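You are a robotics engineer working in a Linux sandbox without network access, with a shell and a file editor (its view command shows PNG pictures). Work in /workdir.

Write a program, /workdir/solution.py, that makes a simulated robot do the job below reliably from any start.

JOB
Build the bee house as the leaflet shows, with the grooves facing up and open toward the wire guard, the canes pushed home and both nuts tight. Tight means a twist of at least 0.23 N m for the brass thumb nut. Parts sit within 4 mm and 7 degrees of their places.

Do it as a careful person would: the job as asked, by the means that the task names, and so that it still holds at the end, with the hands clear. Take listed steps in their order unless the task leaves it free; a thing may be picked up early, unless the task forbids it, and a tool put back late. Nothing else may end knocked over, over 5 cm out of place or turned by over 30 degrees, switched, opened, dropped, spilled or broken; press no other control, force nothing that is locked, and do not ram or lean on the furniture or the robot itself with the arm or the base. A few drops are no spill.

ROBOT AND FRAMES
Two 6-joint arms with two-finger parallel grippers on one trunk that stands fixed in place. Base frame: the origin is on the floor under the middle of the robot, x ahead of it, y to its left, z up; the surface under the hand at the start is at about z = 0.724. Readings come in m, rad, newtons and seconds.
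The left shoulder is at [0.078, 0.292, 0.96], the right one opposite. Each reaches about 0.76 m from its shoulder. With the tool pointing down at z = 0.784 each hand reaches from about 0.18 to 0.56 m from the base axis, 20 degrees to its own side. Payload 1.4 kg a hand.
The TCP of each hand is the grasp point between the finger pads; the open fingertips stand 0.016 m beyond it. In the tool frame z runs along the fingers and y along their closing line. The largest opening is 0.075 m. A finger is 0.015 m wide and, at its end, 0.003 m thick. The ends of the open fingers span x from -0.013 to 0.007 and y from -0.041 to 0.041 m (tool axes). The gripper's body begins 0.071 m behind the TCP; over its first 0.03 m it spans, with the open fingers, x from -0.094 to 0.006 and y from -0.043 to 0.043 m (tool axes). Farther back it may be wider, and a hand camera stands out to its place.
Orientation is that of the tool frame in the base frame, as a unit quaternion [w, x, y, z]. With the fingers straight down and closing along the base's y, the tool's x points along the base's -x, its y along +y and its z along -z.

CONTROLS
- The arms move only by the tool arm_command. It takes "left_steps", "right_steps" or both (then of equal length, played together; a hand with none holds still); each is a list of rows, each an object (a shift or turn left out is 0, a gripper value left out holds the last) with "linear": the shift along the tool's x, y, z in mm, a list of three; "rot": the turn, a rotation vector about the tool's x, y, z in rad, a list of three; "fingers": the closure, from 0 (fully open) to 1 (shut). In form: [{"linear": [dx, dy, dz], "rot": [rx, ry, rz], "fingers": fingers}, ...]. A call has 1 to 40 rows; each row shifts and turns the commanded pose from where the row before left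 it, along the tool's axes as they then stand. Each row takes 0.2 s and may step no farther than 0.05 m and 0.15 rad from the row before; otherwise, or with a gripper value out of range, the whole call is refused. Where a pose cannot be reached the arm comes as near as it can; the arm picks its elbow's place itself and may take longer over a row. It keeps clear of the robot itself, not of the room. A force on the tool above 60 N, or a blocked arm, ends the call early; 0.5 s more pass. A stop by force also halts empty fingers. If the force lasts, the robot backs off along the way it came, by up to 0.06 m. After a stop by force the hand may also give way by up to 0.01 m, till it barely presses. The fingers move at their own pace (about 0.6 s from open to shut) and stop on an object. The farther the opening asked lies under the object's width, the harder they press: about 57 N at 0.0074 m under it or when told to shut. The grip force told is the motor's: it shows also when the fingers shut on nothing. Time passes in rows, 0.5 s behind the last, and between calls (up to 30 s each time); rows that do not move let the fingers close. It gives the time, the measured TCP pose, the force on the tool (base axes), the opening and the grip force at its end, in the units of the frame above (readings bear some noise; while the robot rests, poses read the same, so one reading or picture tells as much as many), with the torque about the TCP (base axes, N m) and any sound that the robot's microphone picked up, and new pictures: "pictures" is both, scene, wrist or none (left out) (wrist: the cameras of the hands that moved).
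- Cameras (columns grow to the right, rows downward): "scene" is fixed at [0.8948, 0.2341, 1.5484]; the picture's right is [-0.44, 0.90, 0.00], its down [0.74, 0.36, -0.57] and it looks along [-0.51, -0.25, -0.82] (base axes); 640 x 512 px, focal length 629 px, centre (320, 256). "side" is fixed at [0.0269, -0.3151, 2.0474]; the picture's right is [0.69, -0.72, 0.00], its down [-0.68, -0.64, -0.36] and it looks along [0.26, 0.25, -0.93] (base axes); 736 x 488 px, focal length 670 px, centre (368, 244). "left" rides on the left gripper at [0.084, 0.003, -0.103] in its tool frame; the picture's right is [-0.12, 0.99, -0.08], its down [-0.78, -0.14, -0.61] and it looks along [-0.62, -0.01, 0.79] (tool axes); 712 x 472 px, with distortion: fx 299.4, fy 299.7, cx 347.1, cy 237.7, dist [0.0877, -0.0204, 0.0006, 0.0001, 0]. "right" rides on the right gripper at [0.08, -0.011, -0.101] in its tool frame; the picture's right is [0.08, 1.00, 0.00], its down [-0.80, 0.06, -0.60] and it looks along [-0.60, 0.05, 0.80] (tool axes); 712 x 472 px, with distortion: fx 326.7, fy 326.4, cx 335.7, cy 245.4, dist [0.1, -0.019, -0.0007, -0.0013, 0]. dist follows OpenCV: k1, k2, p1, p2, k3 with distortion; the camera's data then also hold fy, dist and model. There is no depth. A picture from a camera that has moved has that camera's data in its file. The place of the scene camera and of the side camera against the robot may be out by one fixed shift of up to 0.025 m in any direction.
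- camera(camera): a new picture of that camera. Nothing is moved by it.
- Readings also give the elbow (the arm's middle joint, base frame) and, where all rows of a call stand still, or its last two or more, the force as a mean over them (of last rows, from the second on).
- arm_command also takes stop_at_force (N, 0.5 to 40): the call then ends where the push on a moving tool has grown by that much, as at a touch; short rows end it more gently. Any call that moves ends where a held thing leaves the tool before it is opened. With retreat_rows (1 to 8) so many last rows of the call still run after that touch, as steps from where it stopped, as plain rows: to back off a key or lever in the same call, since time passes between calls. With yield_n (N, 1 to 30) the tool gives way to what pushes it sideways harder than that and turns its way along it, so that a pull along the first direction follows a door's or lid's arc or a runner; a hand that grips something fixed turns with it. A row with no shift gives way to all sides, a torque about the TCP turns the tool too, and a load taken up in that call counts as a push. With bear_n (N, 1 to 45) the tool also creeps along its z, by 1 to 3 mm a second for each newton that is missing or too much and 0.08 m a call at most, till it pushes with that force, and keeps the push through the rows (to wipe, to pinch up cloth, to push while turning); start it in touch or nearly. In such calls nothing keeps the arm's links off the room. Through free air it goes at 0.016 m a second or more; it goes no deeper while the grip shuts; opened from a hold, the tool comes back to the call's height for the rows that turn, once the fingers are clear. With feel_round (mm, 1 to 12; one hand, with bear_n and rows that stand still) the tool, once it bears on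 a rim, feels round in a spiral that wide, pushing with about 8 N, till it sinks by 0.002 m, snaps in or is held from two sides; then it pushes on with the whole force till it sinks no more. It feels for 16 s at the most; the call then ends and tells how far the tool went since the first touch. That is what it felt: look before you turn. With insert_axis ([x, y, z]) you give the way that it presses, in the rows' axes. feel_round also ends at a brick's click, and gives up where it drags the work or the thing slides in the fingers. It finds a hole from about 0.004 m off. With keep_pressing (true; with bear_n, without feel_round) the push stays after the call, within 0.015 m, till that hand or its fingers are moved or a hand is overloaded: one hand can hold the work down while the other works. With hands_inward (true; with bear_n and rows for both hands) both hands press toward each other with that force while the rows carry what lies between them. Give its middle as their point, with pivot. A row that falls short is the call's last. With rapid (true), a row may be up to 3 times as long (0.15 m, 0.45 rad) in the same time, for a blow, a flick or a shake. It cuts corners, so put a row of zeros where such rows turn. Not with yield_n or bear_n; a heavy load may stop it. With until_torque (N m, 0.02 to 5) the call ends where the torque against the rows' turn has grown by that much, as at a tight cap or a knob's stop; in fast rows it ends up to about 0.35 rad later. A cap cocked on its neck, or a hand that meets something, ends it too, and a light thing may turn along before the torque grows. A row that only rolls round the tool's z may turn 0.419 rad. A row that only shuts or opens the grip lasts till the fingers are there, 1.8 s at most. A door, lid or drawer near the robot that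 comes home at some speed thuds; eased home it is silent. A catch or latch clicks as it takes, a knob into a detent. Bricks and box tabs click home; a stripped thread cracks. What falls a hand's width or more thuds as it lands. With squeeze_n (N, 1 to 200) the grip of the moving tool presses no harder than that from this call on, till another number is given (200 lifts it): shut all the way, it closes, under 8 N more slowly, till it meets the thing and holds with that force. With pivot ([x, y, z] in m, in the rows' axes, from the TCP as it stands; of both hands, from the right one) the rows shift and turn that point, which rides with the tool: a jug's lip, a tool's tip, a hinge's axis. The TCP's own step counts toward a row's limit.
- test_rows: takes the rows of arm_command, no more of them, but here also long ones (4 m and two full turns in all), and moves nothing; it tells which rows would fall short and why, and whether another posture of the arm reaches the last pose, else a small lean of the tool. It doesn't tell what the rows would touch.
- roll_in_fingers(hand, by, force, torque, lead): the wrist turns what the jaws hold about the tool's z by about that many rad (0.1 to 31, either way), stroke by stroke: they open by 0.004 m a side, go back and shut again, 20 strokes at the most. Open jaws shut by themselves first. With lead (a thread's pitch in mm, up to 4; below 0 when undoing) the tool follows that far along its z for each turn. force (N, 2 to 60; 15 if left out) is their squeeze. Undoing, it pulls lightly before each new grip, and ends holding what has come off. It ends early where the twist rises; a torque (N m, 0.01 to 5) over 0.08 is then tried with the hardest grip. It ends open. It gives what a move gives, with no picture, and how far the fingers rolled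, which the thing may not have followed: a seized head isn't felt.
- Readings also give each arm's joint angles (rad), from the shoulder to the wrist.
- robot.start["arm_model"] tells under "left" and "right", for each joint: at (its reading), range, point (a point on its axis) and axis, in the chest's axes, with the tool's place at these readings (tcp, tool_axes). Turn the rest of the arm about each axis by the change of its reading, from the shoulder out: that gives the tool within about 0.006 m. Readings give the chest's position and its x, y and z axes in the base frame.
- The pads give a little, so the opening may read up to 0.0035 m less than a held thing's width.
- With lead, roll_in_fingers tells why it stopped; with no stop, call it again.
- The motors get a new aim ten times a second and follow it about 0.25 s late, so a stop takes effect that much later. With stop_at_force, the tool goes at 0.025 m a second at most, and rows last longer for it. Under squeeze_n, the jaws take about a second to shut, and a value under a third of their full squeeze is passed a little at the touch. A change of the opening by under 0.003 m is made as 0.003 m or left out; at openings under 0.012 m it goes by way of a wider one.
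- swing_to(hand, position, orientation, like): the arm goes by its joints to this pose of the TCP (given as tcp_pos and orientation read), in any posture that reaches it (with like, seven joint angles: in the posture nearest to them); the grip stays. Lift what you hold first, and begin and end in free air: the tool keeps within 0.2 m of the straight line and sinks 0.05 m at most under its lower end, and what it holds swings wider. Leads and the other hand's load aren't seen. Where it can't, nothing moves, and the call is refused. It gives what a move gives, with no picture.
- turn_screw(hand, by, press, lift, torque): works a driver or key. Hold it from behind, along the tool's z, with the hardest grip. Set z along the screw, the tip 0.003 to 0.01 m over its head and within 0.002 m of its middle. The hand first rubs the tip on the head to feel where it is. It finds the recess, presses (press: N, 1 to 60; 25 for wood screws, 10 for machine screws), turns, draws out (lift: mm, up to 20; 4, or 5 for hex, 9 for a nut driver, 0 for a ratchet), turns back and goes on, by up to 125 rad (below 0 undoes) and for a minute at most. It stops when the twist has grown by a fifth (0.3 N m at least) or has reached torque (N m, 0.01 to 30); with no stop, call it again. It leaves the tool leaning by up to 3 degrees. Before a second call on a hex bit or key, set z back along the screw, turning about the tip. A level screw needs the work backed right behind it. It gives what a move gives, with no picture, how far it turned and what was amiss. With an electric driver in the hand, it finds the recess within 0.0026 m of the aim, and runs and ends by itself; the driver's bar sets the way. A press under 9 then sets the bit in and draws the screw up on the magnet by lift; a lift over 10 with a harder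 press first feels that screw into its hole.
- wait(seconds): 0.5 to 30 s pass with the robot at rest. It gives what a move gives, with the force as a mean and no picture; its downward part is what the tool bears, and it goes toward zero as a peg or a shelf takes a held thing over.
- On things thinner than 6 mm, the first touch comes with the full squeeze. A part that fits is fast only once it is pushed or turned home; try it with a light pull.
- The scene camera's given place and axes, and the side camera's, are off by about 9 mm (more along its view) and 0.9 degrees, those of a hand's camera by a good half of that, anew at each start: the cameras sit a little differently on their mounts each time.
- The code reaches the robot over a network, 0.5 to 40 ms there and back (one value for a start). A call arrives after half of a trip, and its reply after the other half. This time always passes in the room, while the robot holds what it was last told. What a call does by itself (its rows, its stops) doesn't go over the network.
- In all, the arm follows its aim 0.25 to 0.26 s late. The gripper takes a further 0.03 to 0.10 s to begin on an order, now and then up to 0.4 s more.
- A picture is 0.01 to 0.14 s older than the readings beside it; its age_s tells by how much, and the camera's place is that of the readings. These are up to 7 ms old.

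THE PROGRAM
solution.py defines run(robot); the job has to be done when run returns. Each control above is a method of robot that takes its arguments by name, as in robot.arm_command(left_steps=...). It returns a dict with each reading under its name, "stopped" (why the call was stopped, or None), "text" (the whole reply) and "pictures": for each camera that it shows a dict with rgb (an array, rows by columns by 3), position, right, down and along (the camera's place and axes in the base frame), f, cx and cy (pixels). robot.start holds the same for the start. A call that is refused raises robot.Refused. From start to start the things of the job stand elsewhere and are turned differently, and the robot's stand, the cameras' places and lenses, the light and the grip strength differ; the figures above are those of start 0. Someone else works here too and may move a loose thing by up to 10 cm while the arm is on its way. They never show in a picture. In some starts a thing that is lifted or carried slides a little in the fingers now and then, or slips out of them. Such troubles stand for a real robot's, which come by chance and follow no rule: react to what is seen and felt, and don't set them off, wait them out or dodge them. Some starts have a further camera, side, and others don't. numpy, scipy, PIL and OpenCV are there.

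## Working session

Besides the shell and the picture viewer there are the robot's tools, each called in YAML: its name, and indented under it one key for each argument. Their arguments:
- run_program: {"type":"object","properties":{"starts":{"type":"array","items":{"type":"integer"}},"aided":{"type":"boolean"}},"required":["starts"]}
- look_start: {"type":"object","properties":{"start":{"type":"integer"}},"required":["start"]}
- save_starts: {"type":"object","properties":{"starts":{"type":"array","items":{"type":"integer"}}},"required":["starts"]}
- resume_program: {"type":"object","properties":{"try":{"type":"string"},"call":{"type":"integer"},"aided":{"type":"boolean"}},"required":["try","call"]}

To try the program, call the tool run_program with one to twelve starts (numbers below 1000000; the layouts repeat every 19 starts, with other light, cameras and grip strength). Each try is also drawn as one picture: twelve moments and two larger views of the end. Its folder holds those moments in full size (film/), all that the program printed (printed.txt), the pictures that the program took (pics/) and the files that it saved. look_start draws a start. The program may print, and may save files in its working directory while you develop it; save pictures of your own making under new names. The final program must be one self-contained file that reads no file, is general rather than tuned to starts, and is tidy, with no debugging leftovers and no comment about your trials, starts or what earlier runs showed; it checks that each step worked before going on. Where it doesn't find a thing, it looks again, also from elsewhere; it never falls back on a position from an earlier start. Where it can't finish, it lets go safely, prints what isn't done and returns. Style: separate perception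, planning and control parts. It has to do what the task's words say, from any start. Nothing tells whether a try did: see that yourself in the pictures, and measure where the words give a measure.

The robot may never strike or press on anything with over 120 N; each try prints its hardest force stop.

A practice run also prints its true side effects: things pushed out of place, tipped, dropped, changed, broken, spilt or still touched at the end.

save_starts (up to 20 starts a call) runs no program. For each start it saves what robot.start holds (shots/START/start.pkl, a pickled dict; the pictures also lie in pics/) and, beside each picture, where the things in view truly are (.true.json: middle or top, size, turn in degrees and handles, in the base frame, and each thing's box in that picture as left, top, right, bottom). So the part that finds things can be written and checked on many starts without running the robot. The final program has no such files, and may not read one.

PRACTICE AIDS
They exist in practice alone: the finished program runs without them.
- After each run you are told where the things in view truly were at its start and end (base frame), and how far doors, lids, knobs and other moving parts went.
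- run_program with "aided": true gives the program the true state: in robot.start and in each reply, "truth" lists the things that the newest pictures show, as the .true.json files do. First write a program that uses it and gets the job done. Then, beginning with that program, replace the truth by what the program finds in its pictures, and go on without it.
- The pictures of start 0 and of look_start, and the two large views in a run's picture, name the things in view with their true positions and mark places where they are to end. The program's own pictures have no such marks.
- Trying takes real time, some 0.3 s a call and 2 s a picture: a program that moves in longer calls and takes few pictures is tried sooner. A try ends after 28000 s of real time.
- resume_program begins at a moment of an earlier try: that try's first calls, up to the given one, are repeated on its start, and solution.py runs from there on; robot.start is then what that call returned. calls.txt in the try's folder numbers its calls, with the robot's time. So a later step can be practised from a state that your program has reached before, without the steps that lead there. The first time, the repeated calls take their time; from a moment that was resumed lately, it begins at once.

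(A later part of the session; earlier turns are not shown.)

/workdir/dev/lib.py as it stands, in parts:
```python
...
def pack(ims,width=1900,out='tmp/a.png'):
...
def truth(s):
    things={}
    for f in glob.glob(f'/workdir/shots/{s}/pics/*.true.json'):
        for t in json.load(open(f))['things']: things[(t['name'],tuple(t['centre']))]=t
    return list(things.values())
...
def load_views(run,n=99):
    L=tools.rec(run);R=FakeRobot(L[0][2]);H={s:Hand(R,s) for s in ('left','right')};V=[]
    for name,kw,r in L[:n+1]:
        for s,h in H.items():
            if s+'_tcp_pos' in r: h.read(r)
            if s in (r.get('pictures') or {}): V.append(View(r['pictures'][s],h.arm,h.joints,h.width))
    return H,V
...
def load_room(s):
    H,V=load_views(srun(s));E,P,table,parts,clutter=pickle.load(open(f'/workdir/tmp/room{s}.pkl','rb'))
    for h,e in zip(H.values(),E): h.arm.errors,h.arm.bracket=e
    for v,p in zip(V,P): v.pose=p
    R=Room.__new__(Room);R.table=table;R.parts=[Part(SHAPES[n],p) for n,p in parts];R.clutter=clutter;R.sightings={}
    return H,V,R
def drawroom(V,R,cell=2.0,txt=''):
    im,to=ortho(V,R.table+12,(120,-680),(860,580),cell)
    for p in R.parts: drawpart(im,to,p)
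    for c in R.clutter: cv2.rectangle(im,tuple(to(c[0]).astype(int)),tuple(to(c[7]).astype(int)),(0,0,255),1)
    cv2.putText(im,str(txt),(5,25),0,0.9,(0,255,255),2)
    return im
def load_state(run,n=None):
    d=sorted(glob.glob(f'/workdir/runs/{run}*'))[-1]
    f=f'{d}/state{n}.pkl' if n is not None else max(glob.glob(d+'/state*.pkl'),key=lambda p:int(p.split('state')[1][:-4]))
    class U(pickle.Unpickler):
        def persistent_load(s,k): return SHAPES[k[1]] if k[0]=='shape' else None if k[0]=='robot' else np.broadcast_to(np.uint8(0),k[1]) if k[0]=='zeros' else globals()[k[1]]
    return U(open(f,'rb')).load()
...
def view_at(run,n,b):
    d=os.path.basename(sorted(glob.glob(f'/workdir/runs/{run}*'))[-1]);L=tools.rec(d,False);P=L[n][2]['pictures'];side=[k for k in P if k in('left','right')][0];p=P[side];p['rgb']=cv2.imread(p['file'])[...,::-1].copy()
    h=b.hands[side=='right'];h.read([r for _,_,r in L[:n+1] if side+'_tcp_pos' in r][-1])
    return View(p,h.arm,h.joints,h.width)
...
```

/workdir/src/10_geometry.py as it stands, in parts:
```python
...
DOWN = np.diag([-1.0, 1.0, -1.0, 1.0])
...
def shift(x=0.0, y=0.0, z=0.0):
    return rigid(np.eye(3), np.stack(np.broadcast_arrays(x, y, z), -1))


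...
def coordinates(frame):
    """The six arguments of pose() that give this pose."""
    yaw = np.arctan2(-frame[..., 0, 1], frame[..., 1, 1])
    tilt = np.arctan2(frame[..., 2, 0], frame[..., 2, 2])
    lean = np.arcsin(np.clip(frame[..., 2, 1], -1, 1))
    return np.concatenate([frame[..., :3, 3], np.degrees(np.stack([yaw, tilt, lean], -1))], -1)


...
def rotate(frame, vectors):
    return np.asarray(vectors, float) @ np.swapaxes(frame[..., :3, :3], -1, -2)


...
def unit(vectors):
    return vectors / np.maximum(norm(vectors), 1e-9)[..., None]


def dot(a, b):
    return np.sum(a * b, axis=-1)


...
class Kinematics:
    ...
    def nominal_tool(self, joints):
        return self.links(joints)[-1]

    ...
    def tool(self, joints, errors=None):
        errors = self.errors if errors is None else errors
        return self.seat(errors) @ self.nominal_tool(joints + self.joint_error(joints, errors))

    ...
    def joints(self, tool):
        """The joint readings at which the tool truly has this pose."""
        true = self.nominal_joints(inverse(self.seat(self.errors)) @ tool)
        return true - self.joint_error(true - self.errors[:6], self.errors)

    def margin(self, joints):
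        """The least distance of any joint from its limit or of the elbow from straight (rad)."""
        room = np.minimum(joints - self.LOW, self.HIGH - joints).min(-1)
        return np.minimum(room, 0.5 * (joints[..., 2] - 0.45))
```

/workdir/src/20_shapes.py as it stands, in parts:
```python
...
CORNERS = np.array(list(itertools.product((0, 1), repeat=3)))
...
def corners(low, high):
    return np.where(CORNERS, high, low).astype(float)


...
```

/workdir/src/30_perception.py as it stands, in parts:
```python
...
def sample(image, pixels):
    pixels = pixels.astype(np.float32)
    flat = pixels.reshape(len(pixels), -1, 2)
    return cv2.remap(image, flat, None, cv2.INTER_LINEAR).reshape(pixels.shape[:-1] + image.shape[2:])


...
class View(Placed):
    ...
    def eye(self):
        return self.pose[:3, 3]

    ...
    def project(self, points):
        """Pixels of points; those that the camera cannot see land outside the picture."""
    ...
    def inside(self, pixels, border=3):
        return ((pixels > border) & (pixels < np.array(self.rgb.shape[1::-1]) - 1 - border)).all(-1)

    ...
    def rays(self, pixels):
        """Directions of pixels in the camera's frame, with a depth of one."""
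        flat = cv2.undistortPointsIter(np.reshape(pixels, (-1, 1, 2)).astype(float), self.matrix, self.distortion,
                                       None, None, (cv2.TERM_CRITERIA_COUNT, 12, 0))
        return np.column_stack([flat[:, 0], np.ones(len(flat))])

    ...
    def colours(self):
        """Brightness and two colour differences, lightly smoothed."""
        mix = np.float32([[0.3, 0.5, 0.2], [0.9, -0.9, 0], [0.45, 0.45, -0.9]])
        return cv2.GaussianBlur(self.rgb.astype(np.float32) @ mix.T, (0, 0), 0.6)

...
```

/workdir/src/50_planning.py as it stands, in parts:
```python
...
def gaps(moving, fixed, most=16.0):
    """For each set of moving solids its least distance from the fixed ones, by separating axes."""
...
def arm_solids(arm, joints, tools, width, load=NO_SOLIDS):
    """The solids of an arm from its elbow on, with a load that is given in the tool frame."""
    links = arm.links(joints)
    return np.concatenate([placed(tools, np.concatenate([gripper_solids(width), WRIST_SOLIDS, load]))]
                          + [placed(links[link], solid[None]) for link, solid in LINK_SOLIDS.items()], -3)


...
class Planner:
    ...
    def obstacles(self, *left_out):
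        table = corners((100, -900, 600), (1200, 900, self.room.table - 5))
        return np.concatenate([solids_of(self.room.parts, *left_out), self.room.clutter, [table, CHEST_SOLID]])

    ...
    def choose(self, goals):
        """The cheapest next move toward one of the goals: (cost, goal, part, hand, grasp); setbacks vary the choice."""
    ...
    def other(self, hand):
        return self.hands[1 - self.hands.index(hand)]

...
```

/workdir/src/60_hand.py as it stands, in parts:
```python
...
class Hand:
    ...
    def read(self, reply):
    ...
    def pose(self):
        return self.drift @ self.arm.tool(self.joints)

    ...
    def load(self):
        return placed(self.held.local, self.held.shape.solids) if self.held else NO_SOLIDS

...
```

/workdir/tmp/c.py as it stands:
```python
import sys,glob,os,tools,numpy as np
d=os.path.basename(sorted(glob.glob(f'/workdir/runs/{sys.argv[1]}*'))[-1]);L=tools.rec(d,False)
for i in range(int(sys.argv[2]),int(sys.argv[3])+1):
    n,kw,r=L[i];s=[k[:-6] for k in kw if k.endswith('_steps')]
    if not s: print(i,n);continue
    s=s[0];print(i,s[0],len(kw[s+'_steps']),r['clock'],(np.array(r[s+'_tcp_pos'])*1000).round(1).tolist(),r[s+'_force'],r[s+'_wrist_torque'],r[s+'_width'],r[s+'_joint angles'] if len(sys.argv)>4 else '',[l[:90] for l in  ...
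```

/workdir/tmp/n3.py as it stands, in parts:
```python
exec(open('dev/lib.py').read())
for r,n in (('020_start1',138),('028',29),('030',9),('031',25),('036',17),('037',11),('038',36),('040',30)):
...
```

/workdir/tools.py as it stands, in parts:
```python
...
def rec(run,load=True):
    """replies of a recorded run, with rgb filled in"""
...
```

```bash
cd /workdir && ./sm 043; ./tr 043_start3 | grep -v fly | awk '$1>=255 && $1<=312' | cut -c1-170
```

```text
043_start0 | 8:DTr f1 f1 | 20:PTr f1 f1 | 32:DTr 
   !!33 no free way for the right hand | 33:DTr(5) 
   !!33 no free way for the right hand | 33:DTr(5) 
   !!33 no free way for the right hand | 33:DTr(7) 
   !!33 no free way for the right hand | 33:DTr 
   !!33 no free way for the right hand | 33:DTr(6) 
   !!33 no free way for the right hand | 33:DTr(5) 
   !!33 no free way for the right hand | 33:DTr(7) 
   !!33 no free way for the right hand
043_start2 | 8:PTl 
   !!12 the pale tray has been moved | 12:PTl f1 f1 P | 27:DTl f1 f1 | 39:PTr(9) | 48:PTl f1 f1 | 61:DTl(9) | 69:DTr f1 f1 | 82:PTr(9) | 90:PTl f1 f1 | 103:DTr(9) | 111:DTr f1 f1 | 124:CBl f1 f1 | 137:CBr 
   !!138 the bores of the cane block are not to be seen | 138:CBr 
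   !!139 the bores of the cane block are not to be seen | 139:CBr 
   !!140 the bores of the cane block are not to be seen | 140:CBr(5) 
   !!141 the bores of the cane block are not to be seen | 141:CBr(6) 
   !!142 the bores of the cane block are not to be seen | 142:CBr(6) 
   !!143 the bores of the cane block are not to be seen | 143:CBr 
   !!144 the bores of the cane block are not to be seen | 144:CBr(5) 
   !!145 the bores of the cane block are not to be seen
043_start3 | 8:DTl(8) | 16:DTr f1 f1 | 29:PTr(10) f1 f1 | 41:PTr(9) | 49:PTl f1 f1 | 62:DTr(9) | 71:DTr f2 f1 | 87:PTr(10) | 95:PTl f1 f1 | 108:DTr(11) | 117:DTr f1 f1 | 129:CBr f1 f1 | 141:CBl(8) 
   !!142 the bores of the cane block are not to be seen | 142:CBl(8) | 143:CBl(8) | 152:CBl f1 f1 | 164:drag | 170:Cl f1 P | 183:Cl f1 P | 197:Cl f1 P | 212:Cl f1 P | 227:drag | 234:SWr f1 | 246:SWr f1 | 257:SWr f1 | 268:WGr f7 
   !!307 the wire guard does not go in f7 
   !!349 the wire guard does not go in 
   !!349 the wire guard can neither be fitted nor put down 
   !!349 the wire guard can neither be fitted nor put down 
   !!349 the wire guard can neither be fitted nor put down 
   !!349 the wire guard can neither be fitted nor put down 
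   !!349 the wire guard can neither be fitted nor put down 
   !!349 the wire guard can neither be fitted nor put down
043_start5 | 8:PTr f2 f1 | 24:DTr f2 f1 | 40:PTl f1 f1 | 53:DTr f1 f1 | 66:DTl(10) | 74:DTl f2 f1 | 91:PTl(10) | 99:PTl f1 f1 | 111:CBr f3 f1 | 131:CBl(9) | 139:CBl f1 f1 | 152:drag | 161:Cl 
   !!169 the floor has been moved 
   !!169 the cane can neither be fitted nor put down 
   !!169 the cane can neither be fitted nor put down 
   !!169 the cane can neither be fitted nor put down 
   !!169 the cane can neither be fitted nor put down 
   !!169 the cane can neither be fitted nor put down 
   !!169 the cane can neither be fitted nor put down 
   !!169 the cane can neither be fitted nor put down
255    release 6.50 6.72 [-1.2 -0.05 0.00] [0.40 0.00 -1.1]
257     look r [1.0 2.3 -0.53] *flor:0.82/132 *shll:0.77/122 wird:0.69/192 cack:0.85/146 shll:0.83/106
257    placed 0.77 [0.97 0.39 -0.25 -0.18 0.11 -0.12]
257 PLAN short wall right 3.58 [454.0 -160.5 -0.26] [-4.5 -0.00 30.0]
258     look r [1.5 1.9 0.12] *shll:0.76/109 wird:0.67/156 loll:0.82/97 shll:0.85/69 flor:0.86/73
259    at grip [0.65 0.47 0.47]
260    width 7.10
262     look r [1.7 1.3 -0.61] *shll:0.77/121 *flor:0.88/62 roof:0.81/313 cack:0.87/96 shll:0.84/54
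262    hover [2.0 2.7 1.1 0.52 -0.51 -0.17] grasp [-6.1 -0.48 94.9 -0.24 30.3 0.28]
263     look r [0.63 1.6 -0.19] *shll:0.72/121 *flor:0.82/50 roof:0.83/365 cack:0.88/130 cack:0.80/138
263    before [-1.2 -1.3 -0.58 -0.12 -0.25 -0.43]
265     look r [2.3 0.11 -0.69] *shll:0.76/85 *flor:0.82/62 roof:0.83/371 cack:0.85/119 shll:0.79/100
265    fed 0 [-0.32 -0.71] [1.00 0.26 0.00] [0.70 1.2 -0.10]
266    release 6.50 7.85 [0.50 0.48 0.00] [0.30 -0.10 0.10]
268     look r [2.3 0.66 -0.68] *flor:0.84/66 *shll:0.74/82 roof:0.81/384 cack:0.86/128 cack:0.86/116
268    placed 0.74 [0.03 0.12 0.03 0.16 -0.11 0.45]
268 PLAN wire guard right 0.99 [453.0 -187.6 -0.48] [-3.1 -0.00 20.0]
269     look r [1.5 2.3 -0.52] *wird:0.68/95 loll:0.77/101 shll:0.87/66 flor:0.86/88 wack:0.79/61
270    at grip [0.96 0.89 0.16]
271    width 6.90
273     look r [2.3 0.98 -0.01] *wird:0.63/159 *flor:0.83/62 roof:0.82/182 cack:0.88/113 shll:0.86/69
273    hover [2.4 -2.2 -0.15 0.41 -0.02 -0.59] grasp [-3.8 -0.36 94.8 -0.12 19.6 0.23]
274     look r [0.88 2.2 1.6] *wird:0.62/159 *flor:0.87/34 cack:0.87/119 cack:0.90/99 roof:0.81/174
274    before [11.3 -2.1 45.3 -0.64 -0.46 -1.6]
276     look r [0.03 4.1 2.8] *wird:0.32/79 *flor:0.79/50 cack:0.91/112 shll:0.81/50 shll:0.82/56
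276    fed 0 [32.0 49.7] [7.6 71.4 0.00] [-2.5 5.4 9.5]
278     look r [0.85 5.7 2.8] *wird:0.38/75 *flor:0.79/56 cack:0.92/110 shll:0.90/63 cack:0.78/28
278    before [63.2 -8.0 34.5 2.5 5.3 -2.4]
280     look r [-0.34 5.2 3.3] *wird:0.47/70 *flor:0.78/48 shll:0.87/52 cack:0.88/106 cack:0.67/25
280    fed 1 [44.8 80.2] [6.2 69.9 0.00] [-3.7 4.8 11.6]
282     look r [-1.4 4.4 2.7] *wird:0.45/75 *flor:0.81/59 cack:0.88/82 cack:0.88/112 shll:0.83/61
282    before [49.2 -2.8 30.9 1.3 4.8 -0.54]
284     look r [-1.6 5.4 3.6] *wird:0.45/71 *flor:0.77/54 cack:0.86/68 shll:0.85/57 cack:0.87/81
284    fed 2 [40.0 68.6] [0.83 58.8 0.00] [-4.3 5.3 13.0]
286     look r [-1.4 6.1 2.8] *wird:0.52/64 *flor:0.78/78 cack:0.87/66 shll:0.89/54 cack:0.88/89
286    before [56.9 -3.5 34.2 5.8 10.8 -2.1]
288     look r [-1.5 6.3 3.5] *wird:0.43/50 *flor:0.71/85 cack:0.84/72 shll:0.87/62 cack:0.87/69
288    fed 3 [45.9 60.6] [6.4 62.5 0.00] [-3.1 4.4 9.5]
291     look r [-1.1 8.4 4.6] l [-0.02 1.7 1.5] *wird:0.29/279 *flor:0.73/305 cack:0.78/80 shll:0.78/95 cack:0.84/95
291    before [52.7 -2.4 40.2 4.9 10.4 -3.4]
294     look r [-0.38 7.4 4.3] l [1.8 3.2 1.3] *wird:0.23/222 *flor:0.73/290 cack:0.77/93 shll:0.77/81 cack:0.84/87
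294    fed 4 [43.6 68.4] [8.0 69.9 0.00] [-4.1 6.2 11.9]
297     look r [-0.50 6.5 3.3] l [2.6 5.7 1.3] *wird:0.28/249 *flor:0.74/300 shll:0.65/103 cack:0.80/143 shll:0.72/112
297    before [17.6 -2.0 16.0 -2.5 2.9 0.32]
300     look r [1.4 4.7 3.8] l [1.9 4.4 2.0] *wird:0.32/248 *flor:0.75/301 shll:0.59/88 cack:0.82/110 shll:0.76/99
300    fed 5 [29.8 51.3] [5.0 30.5 0.00] [-4.4 -4.7 15.4]
303     look r [0.13 6.4 2.5] l [2.1 4.7 1.6] *wird:0.28/254 *flor:0.76/298 shll:0.67/118 cack:0.85/149 shll:0.86/95
303    before [22.8 0.03 13.7 3.3 -2.8 -1.6]
306     look r [-0.42 6.7 3.8] l [2.2 4.4 1.7] *wird:0.34/247 *flor:0.72/312 shll:0.62/89 cack:0.81/100 shll:0.59/80
306    fed 6 [38.0 40.7] [3.0 40.5 0.00] [-2.8 -0.90 10.8]
307 SETBACK the wire guard does not go in
308     look r [0.81 6.0 2.5] *wird:0.60/48 *flor:0.68/81 cack:0.83/76 shll:0.85/61 cack:0.82/69
308    hover [11.5 -4.2 6.6 -0.13 -4.2 -1.5] grasp [-70.7 1.3 74.7 -3.5 57.9 -2.3]
309     look r [0.46 7.6 5.3] *wird:0.63/47 *flor:0.80/30 cack:0.57/59 shll:0.85/55 shll:0.57/9
309    before [43.6 -1.2 80.8 4.5 13.2 -4.0]
311     look r [2.2 3.6 10.2] *wird:0.53/41 *flor:0.53/31 shll:0.77/31 shll:0.75/51 shll:0.18/53
311    fed 0 [87.5 125.5] [4.1 35.1 0.00] [-8.1 -16.8 30.5]
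```

```bash
cd /workdir && ./py tmp/c.py 043_start3 273 276 j | cut -c1-400; ./ov 043_start3 0.62 o0273_r o0274_r
```

```text
273 r 24 753.8 [345.3, -17.5, 938.6] [-0.1, -0.6, 0.5] [0.02, 0.03, 0.01] 0.0069 [0.768, 0.384, 0.0, 1.518, 0.986, 1.353, -0.806] []
274 r 9 756.4 [344.2, -8.9, 907.0] [-2.9, 0.1, 17.2] [-0.47, 0.24, -0.09] 0.0069 [0.801, 0.415, 0.0, 1.602, 0.859, 1.396, -0.77] []
275 r 8 758.8 [346.6, 2.0, 900.5] [-3.9, 2.4, 19.0] [-0.54, 0.27, -0.15] 0.0071 [0.775, 0.37, 0.0, 1.716, 0.689, 1.295, -0.78] []
276 r 39 767.1 [348.4, 24.6, 877.9] [-2.5, 5.4, 9.5] [-0.32, 0.17, -0.1] 0.0071 [0.77, 0.382, 0.0, 1.836, 0.447, 1.19, -0.787] []
```

View /workdir/tmp/a.png

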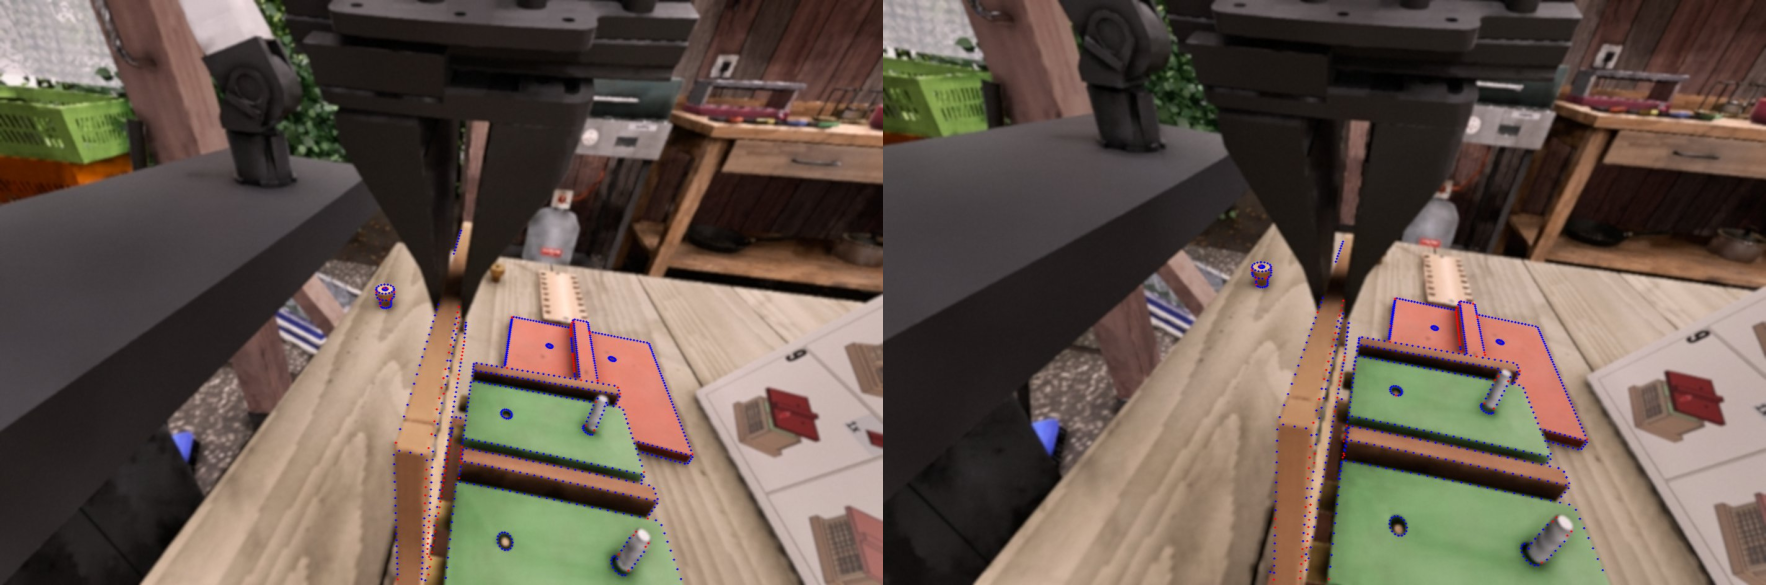

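```bash
cd /workdir && ./tr 043_start3 | grep -v -E "fly|look" | awk '$1>=164 && $1<=256' | grep -E "placed|pushed|release|floor|stroke|dragged|hover|before" | cut -c1-130; ls runs/043_start3 | grep -v -E "^(k|o|state)"; ./ov 043_start3 1.5 k0273_right:560:560:960:944 k0274_right:560:560:960:944 k0276_right:560:500:960:884
```

```text
164    placed 0.89 [-0.07 0.02 -0.06 -0.33 -0.05 -0.22]
164 floor path 0.88 [464.8 -41.8 -10.4 439.1 -26.2 -2.0 439.1 -26.2 -0.39 418.0 -26.3 -0.39] 11.25
164 stroke left [-39.1 34.5 76.9 -0.00 20.0 0.00] 36
168    dragged [4.9 -1.0 -2.5] [435.3 -27.1 730.5 0.92 2.1 -0.78]
170    floor [434.5 -23.8 727.0 1.8 -0.00 -0.08]
175    hover [0.59 2.5 -3.0 -0.56 0.10 0.15] grasp [-47.4 0.23 10.6 0.55 19.5 -0.03]
178    release 18.00 22.77 [0.00 1.6 -0.80] [-1.0 1.8 0.80]
180    placed 0.62 [-23.2 0.41 0.29 -0.57 4.7 0.93]
182    pushed [-0.67 -0.02 -2.1] [-2.6 1.8 0.80]
183    placed 0.53 [1.1 -0.75 0.52 -0.79 1.5 -0.60]
188    hover [0.30 3.8 -2.0 0.06 0.41 0.74] grasp [-48.7 1.5 12.2 -0.00 19.0 -0.92]
191    release 16.00 20.81 [0.00 0.55 -0.98] [-2.8 0.10 0.70]
193    placed 0.64 [-23.3 0.02 -0.58 -0.47 3.1 -0.60]
196    pushed [-0.64 0.97 -3.1] [-2.5 -0.40 1.0]
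197    placed 0.50 [1.2 0.74 -0.20 0.18 1.4 0.34]
203    hover [2.4 2.3 -3.5 -0.44 0.95 -0.53] grasp [-48.9 0.49 11.9 0.47 18.9 0.48]
206    release 18.00 20.24 [0.00 1.0 -1.9] [-2.8 1.1 1.6]
208    placed 0.64 [-23.7 0.53 0.34 0.36 3.6 -0.69]
211    pushed [-0.59 1.1 -2.5] [-2.7 0.00 2.0]
212    placed 0.36 [0.74 0.47 0.10 -0.18 0.40 -0.45]
218    hover [2.2 0.49 -2.9 -0.76 0.05 -0.36] grasp [-47.2 0.31 12.3 0.41 19.4 0.40]
221    release 21.00 20.98 [0.00 0.33 -0.00] [-1.5 0.90 -0.90]
223    placed 0.64 [-21.3 0.07 0.04 0.15 3.4 -0.32]
226    pushed [-0.50 1.4 -2.3] [-3.3 -0.50 0.70]
227    placed 0.00 [11.0 -0.67 0.28 -0.51 1.1 0.27]
227 floor path 0.87 [435.2 -23.2 2.0 404.3 -21.8 -4.0 404.3 -21.8 -4.0 385.0 -9.7 0.17] 16.00
227 stroke left [-39.1 34.5 76.9 -0.00 20.0 0.00] 36
232    dragged [4.0 -2.3 -1.7] [398.2 -14.4 730.4 0.84 1.8 -1.1]
234    floor [390.6 -10.3 727.1 1.1 -0.06 -0.06]
240    hover [-4.2 1.5 -3.6 0.23 -0.27 -0.57] grasp [-7.1 -0.62 96.8 -0.24 20.2 0.24]
241    before [-3.2 -1.1 0.89 -0.08 0.28 -0.10]
244    release 6.50 6.69 [-0.33 -0.16 0.00] [0.20 0.70 -1.3]
246    placed 0.80 [0.30 0.15 0.20 -0.04 0.12 0.10]
251    hover [2.6 0.54 -2.8 0.17 -0.07 0.16] grasp [-4.1 0.02 94.2 -0.14 19.8 -0.23]
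252    before [-2.9 -1.6 -1.1 -0.32 -0.16 -0.68]
255    release 6.50 6.72 [-1.2 -0.05 0.00] [0.40 0.00 -1.1]
calls.txt
film
film.png
pics
printed.txt
rec.pkl
solution.py
trace.txt
```

View /workdir/tmp/a.png

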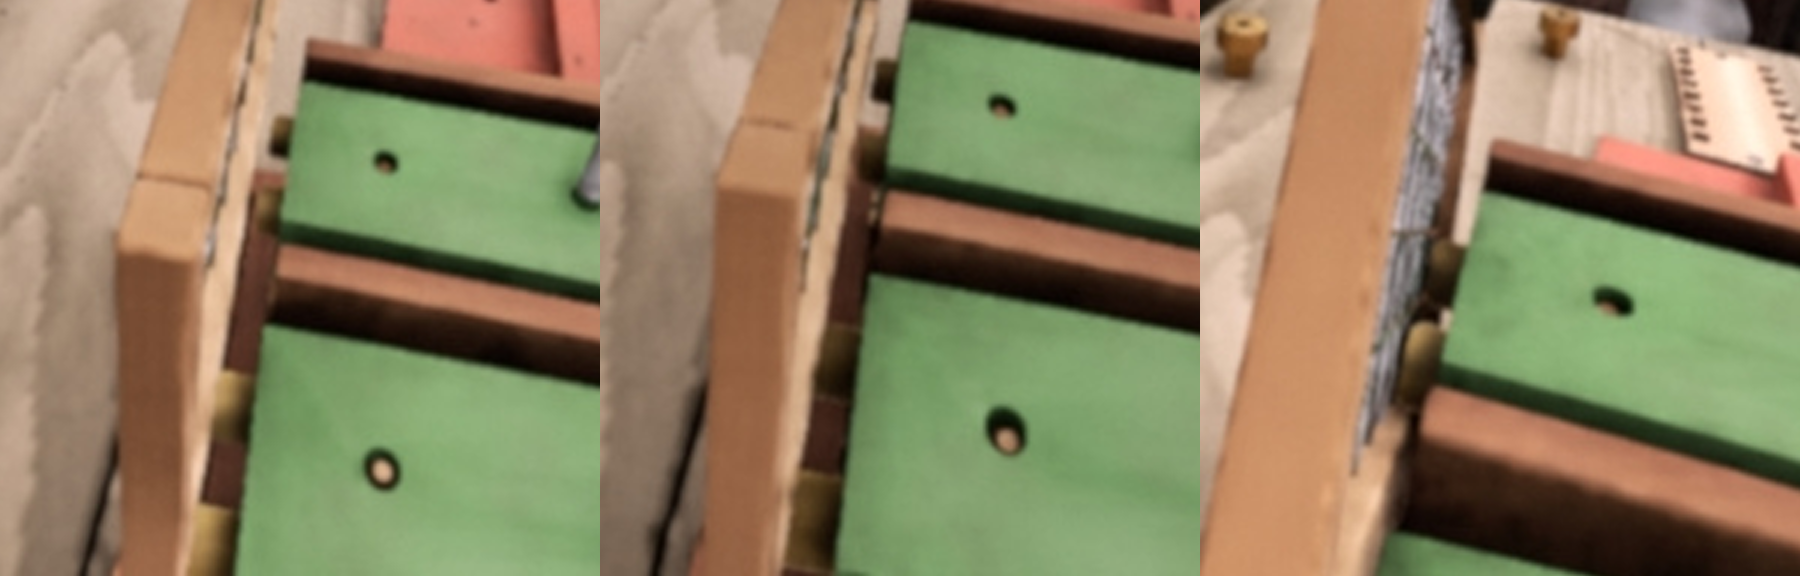

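```bash
cd /workdir && ./tr 043_start5 | grep -v -E "fly" | awk '$1>=152' | cut -c1-170 | head -24; ./ov 043_start5 0.45 o0161_l o0166_l o0168_r o0169_r 2>&1 | tail -1; ls runs/043_start5 | grep "^o01[67]"
```

```text
152     look l [0.86 -0.51 -0.37] *flor:0.88/141 *cack:0.88/137 cack:0.87/128 loll:0.84/94 shll:0.87/63
152    placed 0.88 [0.48 0.17 0.04 1.2 -0.16 0.19]
152 floor path 8.07 [432.5 -5.8 103.9 312.2 -15.9 119.3 312.2 -15.9 1.4 417.2 -7.4 1.4] -5.36
152 stroke right [32.9 34.5 76.9 -0.00 20.0 0.00] 36
154     look r [-1.1 0.49 0.31] *flor:0.85/54 cack:0.86/100 cack:0.87/75 roof:0.78/198 nuut:0.61/56
155    at grip [0.70 0.93 0.76]
156    width 44.30
159    dragged [-4.4 -1.7 0.80] [405.4 -8.0 718.7 1.5 -1.7 -0.35]
161     look r [3.9 1.4 -1.0] *flor:0.82/72 cack:0.82/60 roof:0.82/130 cack:0.81/60 shll:0.49/46
161    floor [410.6 -7.6 717.1 1.7 -0.05 -0.08]
161 PLAN cane left 0.83 [420.8 341.9 4.9] [-45.1 -0.00 20.0]
162     look l [1.9 -0.05 -1.2] *cane:0.77/84 roof:0.78/283 cane:0.70/84 cane:0.62/86 cane:0.76/71
163    at grip [2.0 0.99 1.3]
164    width 10.50
167     look l [1.5 -0.10 0.39] *cane:0.14/44 *flor:0.24/202 roof:0.73/248 wird:0.78/120 wack:0.74/80
168     look l [1.7 -0.20 0.00] *cane:0.24/25 *flor:0.41/217 roof:0.73/252 wird:0.76/120 wack:0.77/65
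169     look r [0.54 -1.0 1.3] roof:0.69/255 shll:0.35/10 nuut:0.54/28
169 detect floor 1 [0.70]
169 SETBACK the floor has been moved
169 SETBACK the cane can neither be fitted nor put down
169 SETBACK the cane can neither be fitted nor put down
169 SETBACK the cane can neither be fitted nor put down
169 SETBACK the cane can neither be fitted nor put down
169 SETBACK the cane can neither be fitted nor put down
AttributeError: 'NoneType' object has no attribute 'shape'
o0161_r.jpg
o0162_l.jpg
o0167_l.jpg
o0168_l.jpg
o0169_r.jpg
```

```bash
cd /workdir && ./ov 043_start5 0.62 o0161_r o0167_l o0168_l o0169_r; ./py tmp/c.py 043_start5 164 167 | cut -c1-200
```

```text
164 l 1 449.4 [374.1, 338.3, 738.4] [-0.2, -0.9, 0.2] [0.03, 0.0, 0.0] 0.0105  []
165 l 5 450.9 [377.2, 339.0, 774.9] [-0.1, 0.1, -1.2] [-0.04, 0.06, -0.01] 0.0105  []
166 r 20 455.6 [167.9, -334.6, 990.0] [-1.3, 0.5, -1.0] [-0.06, 0.0, -0.02] 0.0535  []
167 l 20 460.3 [244.9, -41.3, 813.5] [-1.2, 1.8, 1.8] [0.03, 0.01, -0.02] 0.0103  []
```

View /workdir/tmp/a.png

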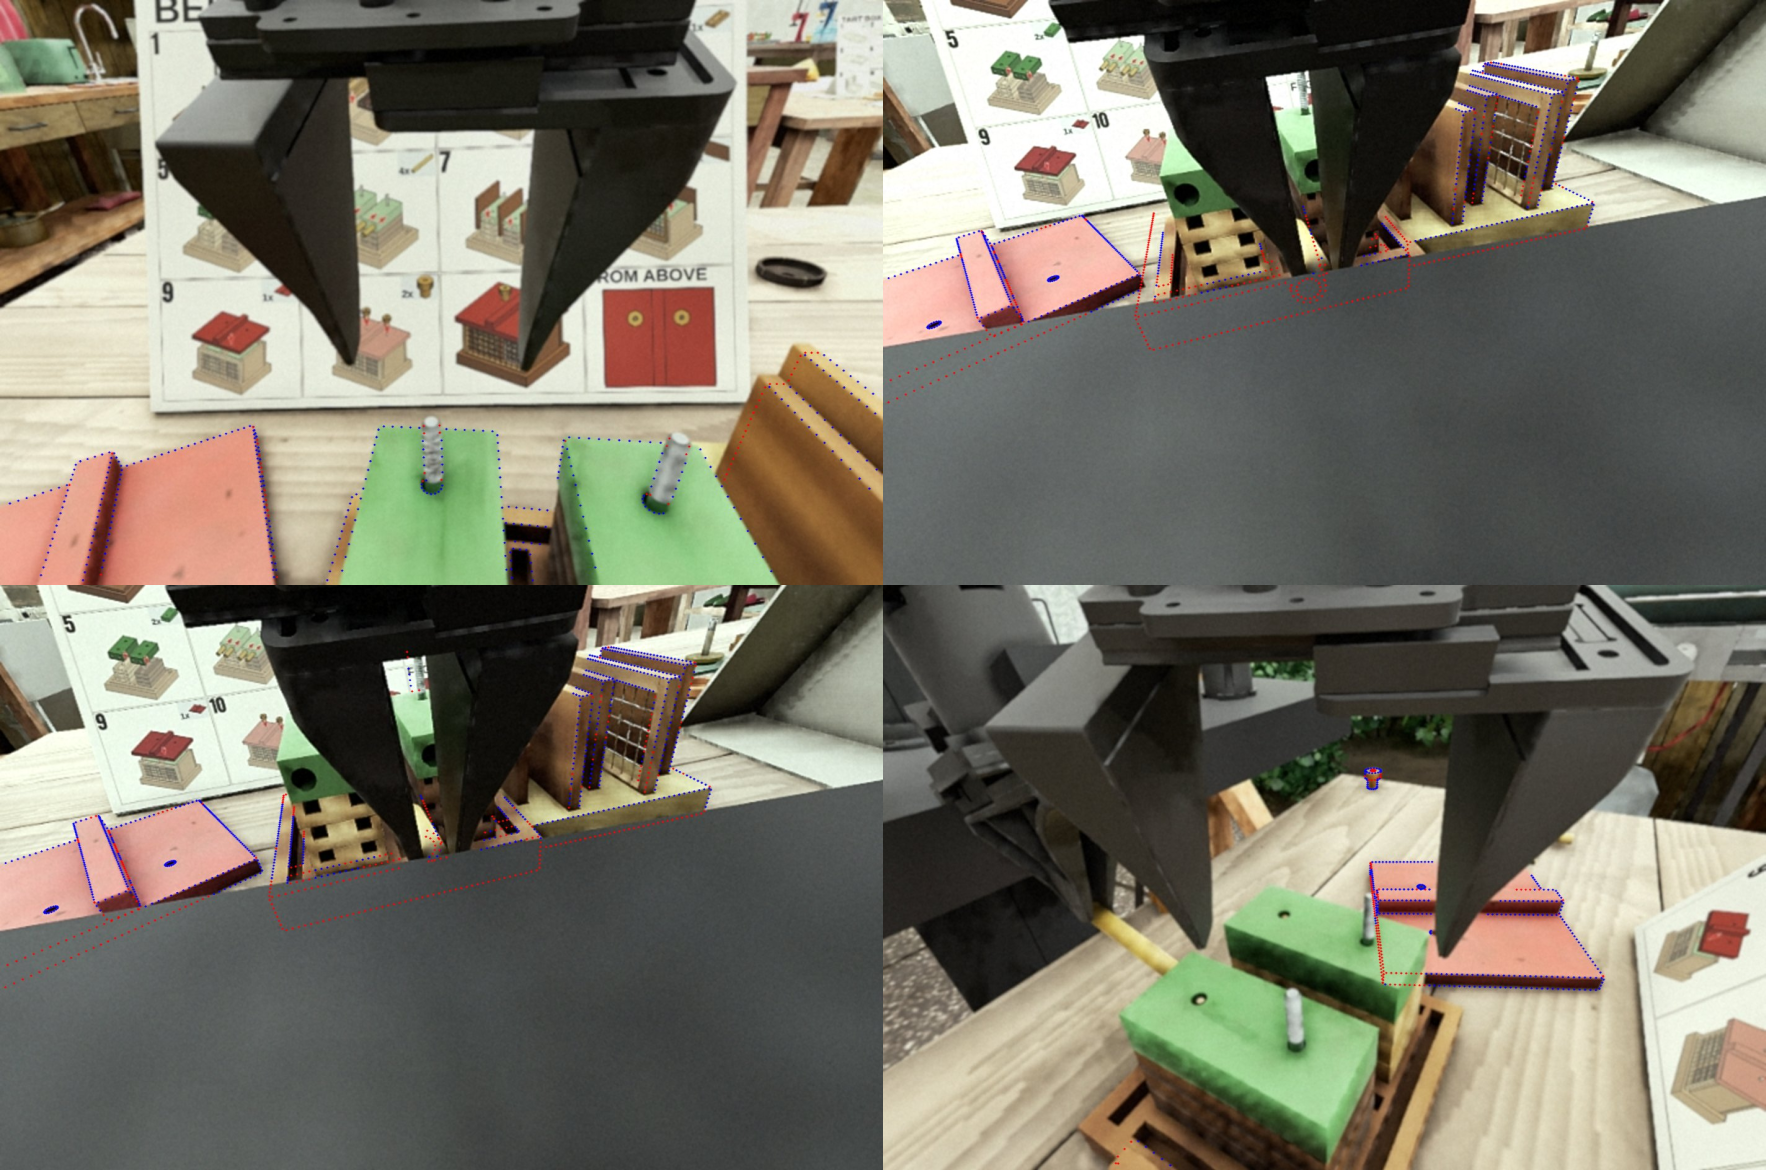

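```bash
cd /workdir && cat > tmp/ch.py <<'E'
exec(open('dev/lib.py').read())
def edge(run,st,n,pts):
    b=load_state(run,st);v=view_at(run,n,b)
    px=np.array([[711.5-x/1.24,471.5-y/1.24] for x,y in pts]);r=rotate(v.pose,v.rays(px));nrm=unit(np.cross(*r))
    a=b.hands[0].arm if v.arm is b.hands[0].arm else b.hands[1].arm
    print(run,n,'eye',v.eye,'normal',nrm,'dist of model edge',nrm@(np.array([160,v.eye[1],855])-v.eye),'nominal eye',(a.nominal_tool(v.joints)@v.bracket)[:3,3],'table',b.room.table)
edge('043_start5',161,167,[(0,347),(882,188)])
edge('043_start3',268,273,[(0,372),(355,180)])
edge('043_start3',268,273,[(0,507),(365,203)])
E
./py tmp/ch.py; python3 - <<'E'
import json,glob
for s in (3,5):
    for t in json.load(open(glob.glob(f'/workdir/shots/{s}/pics/*scene.true.json')[0]))['things']:
        if 'floor' in t['name']: print(s,t['name'],t['centre'],t['size'])
E
```

```text
043_start5 167 eye [131.41 -24.36 882.98] normal [-0.55 -0.01 -0.84] dist of model edge 7.749090513369854 nominal eye [133.1 -30.3 883. ] table 717.2575044345307
043_start3 273 eye [ 347.01 -129.19 1007.17] normal [ 0.53 -0.03 -0.85] dist of model edge 29.995836527828377 nominal eye [ 357.9 -128.3 1008.6] table 727.6065796307847
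043_start3 273 eye [ 347.01 -129.19 1007.17] normal [ 0.68  0.01 -0.74] dist of model edge -14.44499911977433 nominal eye [ 357.9 -128.3 1008.6] table 727.6065796307847
3 bee house floor [0.468, -0.051, 0.788] [0.166, 0.149, 0.126]
5 bee house floor [0.431, -0.012, 0.778] [0.166, 0.149, 0.126]
```

```bash
cd /workdir && cat > tmp/ch.py <<'E'
exec(open('dev/lib.py').read())
ims=[]
for run,st,n in (('043_start5',161,167),('043_start3',268,273),('043_start5',161,169),('043_start3',170,175)):
    b=load_state(run,st);v=view_at(run,n,b);im=v.rgb[...,::-1].copy()
    c=corners((-100,-425,820),(140,425,880))
    for i,j in itertools.combinations(range(8),2):
        if (CORNERS[i]!=CORNERS[j]).sum()==1:
            for p in v.project(np.linspace(c[i],c[j],200)): cv2.circle(im,tuple(p.astype(int)),1,(0,0,255),-1)
    ims.append(cv2.resize(im[::-1,::-1],None,fx=.66,fy=.66))
pack(ims)
E
./py tmp/ch.py
```

```text
(no output)
```

View /workdir/tmp/a.png

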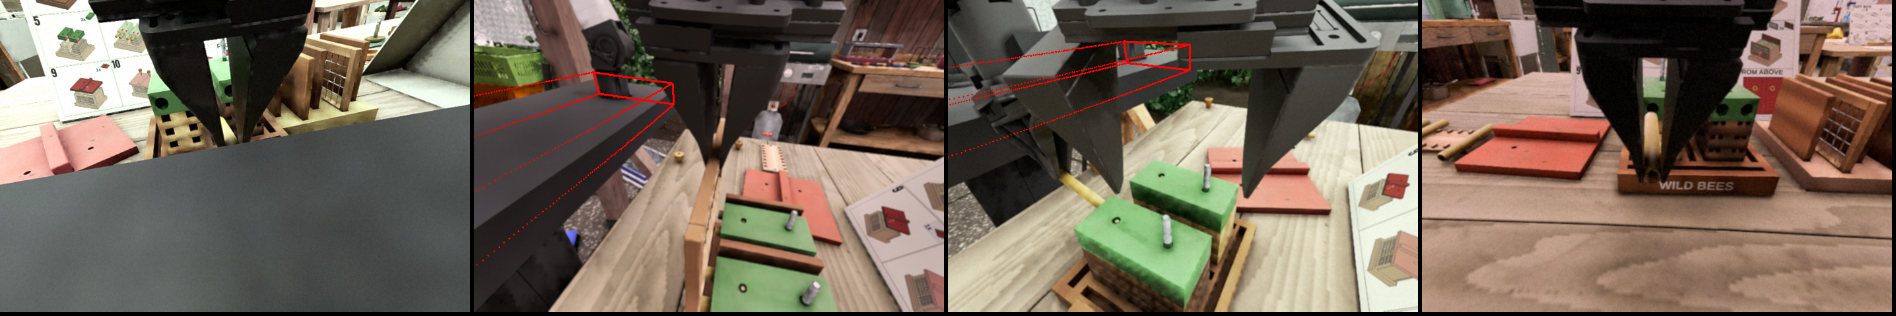

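```bash
cd /workdir && cat > tmp/ch.py <<'E'
exec(open('dev/lib.py').read())
# accumulate evidence for lines parallel to y in the x-z plane
xs=np.arange(60,200,1.);zs=np.arange(900,760,-1.);ys=np.linspace(-380,380,120);ims=[]
for run in ('043_start5','043_start3','043_start2'):
    d='runs/'+run;b=load_state(run);L=tools.rec(run,False);acc=np.zeros((len(zs),len(xs)));cnt=acc+2
    for n in range(1,min(len(L),275)):
        if not [k for k in (L[n][2].get('pictures') or {}) if k in('left','right')]: continue
        v=view_at(run,n,b);P=np.stack(np.broadcast_arrays(xs[None,:,None],ys,zs[:,None,None]),-1)
        if not v.inside(v.project(P[::10,::10,::3].reshape(-1,3))).mean()>0.05: continue
        px=v.project(P.reshape(-1,3)).reshape(-1,len(ys),2);t=unit(np.gradient(px,axis=1));ok=v.inside(px)
        g=np.log(v.colours[...,0]+10);G=np.dstack([cv2.Sobel(g,-1,1,0),cv2.Sobel(g,-1,0,1)]);s=sample(G,px)
        e=np.clip(np.abs(s[...,0]*t[...,1]-s[...,1]*t[...,0])-3*np.abs(dot(s,t)),0,.5)*ok
        acc+=(e.sum(1)/(ok.sum(1)+15)).reshape(acc.shape);cnt+=(ok.sum(1)>5).reshape(acc.shape)
    a=acc/cnt;pk=np.argwhere((a==ndimage.maximum_filter(a,21)));pk=pk[np.argsort(-a[tuple(pk.T)])][:4]
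    print(run,cnt.max(),[(xs[j],zs[i],round(a[i,j],3)) for i,j in pk]);ims.append(cv2.cvtColor(cv2.resize((a/a.max()*255).astype(np.uint8),None,fx=3,fy=3),cv2.COLOR_GRAY2BGR))
pack(ims)
E
./py tmp/ch.py | sed 's/np.float64//g'
```

```text
043_start5 24.0 [((163.0), (860.0), (0.208)), ((167.0), (798.0), (0.203)), ((72.0), (823.0), (0.074)), ((77.0), (840.0), (0.068))]
043_start3 35.0 [((150.0), (861.0), (0.144)), ((151.0), (796.0), (0.098)), ((83.0), (863.0), (0.087)), ((109.0), (862.0), (0.078))]
043_start2 29.0 [((154.0), (859.0), (0.179)), ((154.0), (796.0), (0.156)), ((121.0), (864.0), (0.075)), ((193.0), (853.0), (0.072))]
```

View /workdir/tmp/a.png

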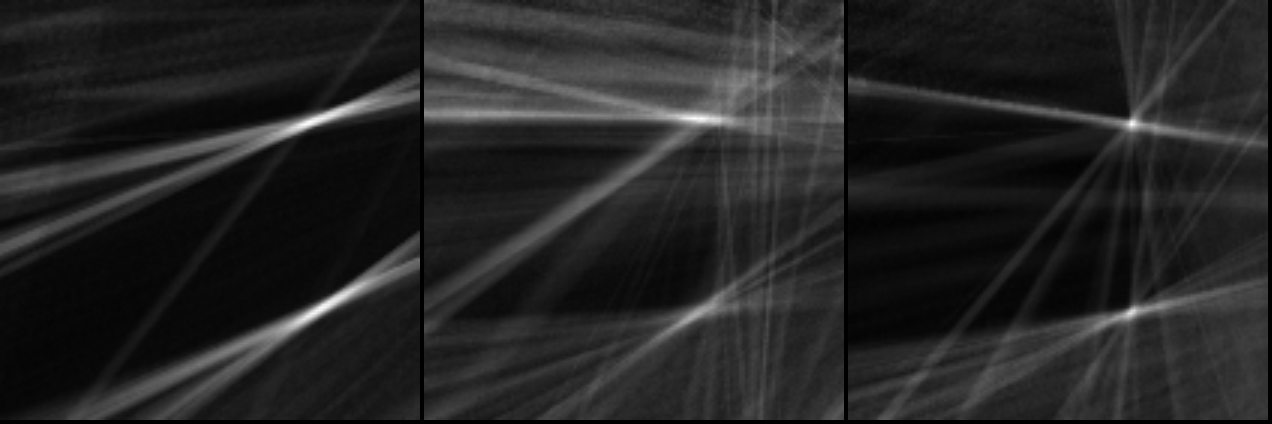

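```bash
cd /workdir && cat > tmp/q2.py <<'E'
exec(open('dev/lib.py').read())
for s in (0,19,38):
    T=sorted(truth(s),key=lambda t:(t['name'],t['centre']))
    print(s,'; '.join(f"{t['name'][:14]} {int(t['centre'][0]*1000)},{int(t['centre'][1]*1000)},{t.get('turn',t.get('yaw_deg',t.get('yaw')))}" for t in T if not any(k in t['name'] for k in('wall','guard')) ))
print(T[0].keys());print([(t['name'],t['centre'],t['size']) for t in T if 'leaflet' in t['name'] or 'stand' in t['name'] or 'table' in t['name'] or 'bench' in t['name']])
E
./py tmp/q2.py
```

```text
0 bamboo cane 528,256,-93.0; bamboo cane 530,288,-93.0; bamboo cane 532,321,-93.0; bamboo cane 534,351,-93.0; bee house floo 500,-59,-98.0; cane block 321,-112,90.0; cane block 325,85,-110.0; dark nest tray 293,-372,-112.0; dark nest tray 315,-6,48.0; dark nest tray 363,223,82.0; pale nest tray 289,-282,76.0; pale nest tray 316,156,76.0; pale nest tray 327,-199,-89.0
19 bamboo cane 528,256,-93.0; bamboo cane 530,288,-93.0; bamboo cane 532,321,-93.0; bamboo cane 534,351,-93.0; bee house floo 500,-59,-98.0; cane block 321,-112,90.0; cane block 325,85,-110.0; dark nest tray 293,-372,-112.0; dark nest tray 315,-6,48.0; dark nest tray 363,223,82.0; pale nest tray 289,-282,76.0; pale nest tray 316,156,76.0; pale nest tray 327,-199,-89.0
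38 bamboo cane 528,255,-93.0; bamboo cane 530,287,-93.0; bamboo cane 532,321,-93.0; bamboo cane 534,351,-93.0; bee house floo 500,-59,-98.0; cane block 321,-112,90.0; cane block 325,85,-110.0; dark nest tray 292,-373,-112.0; dark nest tray 315,-6,48.0; dark nest tray 363,223,82.0; pale nest tray 289,-282,76.0; pale nest tray 316,156,76.0; pale nest tray 326,-199,-89.0
dict_keys(['name', 'centre', 'size', 'yaw', 'tilt', 'foot_top_z', 'box'])
[]
```

```bash
cd /workdir && cat > tmp/r0.py <<'E'
exec(open('dev/lib.py').read())
b=load_state('043_start0',33);P=b.planner
goals=[g for g in b.steps if g][0];P.setbacks=0
c,_,part,hand,grasp=P.choose(goals);tool=shift(z=42)@part.pose@grasp
print(c,coordinates(part.pose),coordinates(tool@DOWN),hand.arm.joints(tool),coordinates(hand.pose@DOWN),hand.width)
ob=np.concatenate([P.obstacles(),P.other(hand).solids]);arm=hand.arm
for end in (tool,arm.tool(hand.joints)):
  inward = unit((arm.base + (240, 60 * arm.sign, 0) - end[:3, 3]) * [1, 1, 0])
  for rise in (0,70,170):
    o=[]
    for back in (0,50,120):
        t=shift(*back*inward+rise*Z)@end;q=arm.joints(t);s=arm_solids(arm,q,t,58)[None]
        g=[gaps(s,x[None])[0] for x in ob];o.append((round(float(min(g)),1),ob[np.argmin(g)].mean(0).round().tolist(),round(float(arm.margin(q)),2)))
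    print(rise,o)
print(np.c_[b.room.clutter[:,0],b.room.clutter[:,7]].round())
H,V=load_views('043_start0',8)
H,V,R=load_room(0);pack([drawroom(V,b.room)])
E
./py tmp/r0.py
```

```text
4.279412333307934 [ 273.13 -376.68  727.8   -22.45   -0.07   -0.  ] [ 288.34 -382.97  789.99  -22.45    9.93   -0.  ] [-0.33  0.2   2.44  0.26  1.58  0.01] [502.39 -38.34 885.76  -9.01  19.32  -1.14] 52.1
0 [(12.9, [30.0, 0.0, 826.0], 0.62), (14.5, [30.0, 0.0, 826.0], 0.59), (16.0, [485.0, -65.0, 741.0], 0.62)]
70 [(-2.4, [427.0, -627.0, 883.0], 0.75), (16.0, [485.0, -65.0, 741.0], 0.73), (16.0, [485.0, -65.0, 741.0], 0.75)]
170 [(-4.7, [427.0, -627.0, 883.0], 0.53), (1.4, [427.0, -627.0, 883.0], 0.52), (16.0, [485.0, -65.0, 741.0], 0.5)]
0 [(16.0, [485.0, -65.0, 741.0], 0.09), (16.0, [485.0, -65.0, 741.0], 0.36), (16.0, [485.0, -65.0, 741.0], 0.59)]
70 [(16.0, [485.0, -65.0, 741.0], -0.08), (16.0, [485.0, -65.0, 741.0], 0.21), (16.0, [485.0, -65.0, 741.0], 0.47)]
170 [(16.0, [485.0, -65.0, 741.0], -0.08), (16.0, [485.0, -65.0, 741.0], -0.11), (16.0, [485.0, -65.0, 741.0], 0.09)]
[[ 609. -353.  728.  654. -272.  821.]
 [ 611. -314.  728.  655. -158.  816.]
 [ 610. -148.  728.  654.  -87.  769.]
 [ 613. -350.  728.  683. -278.  867.]
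 [ 614. -329.  728.  678. -158.  852.]
 [ 614. -187.  728.  679.  -35.  817.]
 [ 633.   -1.  728.  684.   64.  789.]
 [ 646. -312.  728.  708. -211.  893.]
 [ 649. -138.  728.  710.  -36.  862.]
 [ 649.  -68.  728.  703.   76.  821.]
 [ 672.  -38.  728.  729.   57.  874.]]
```

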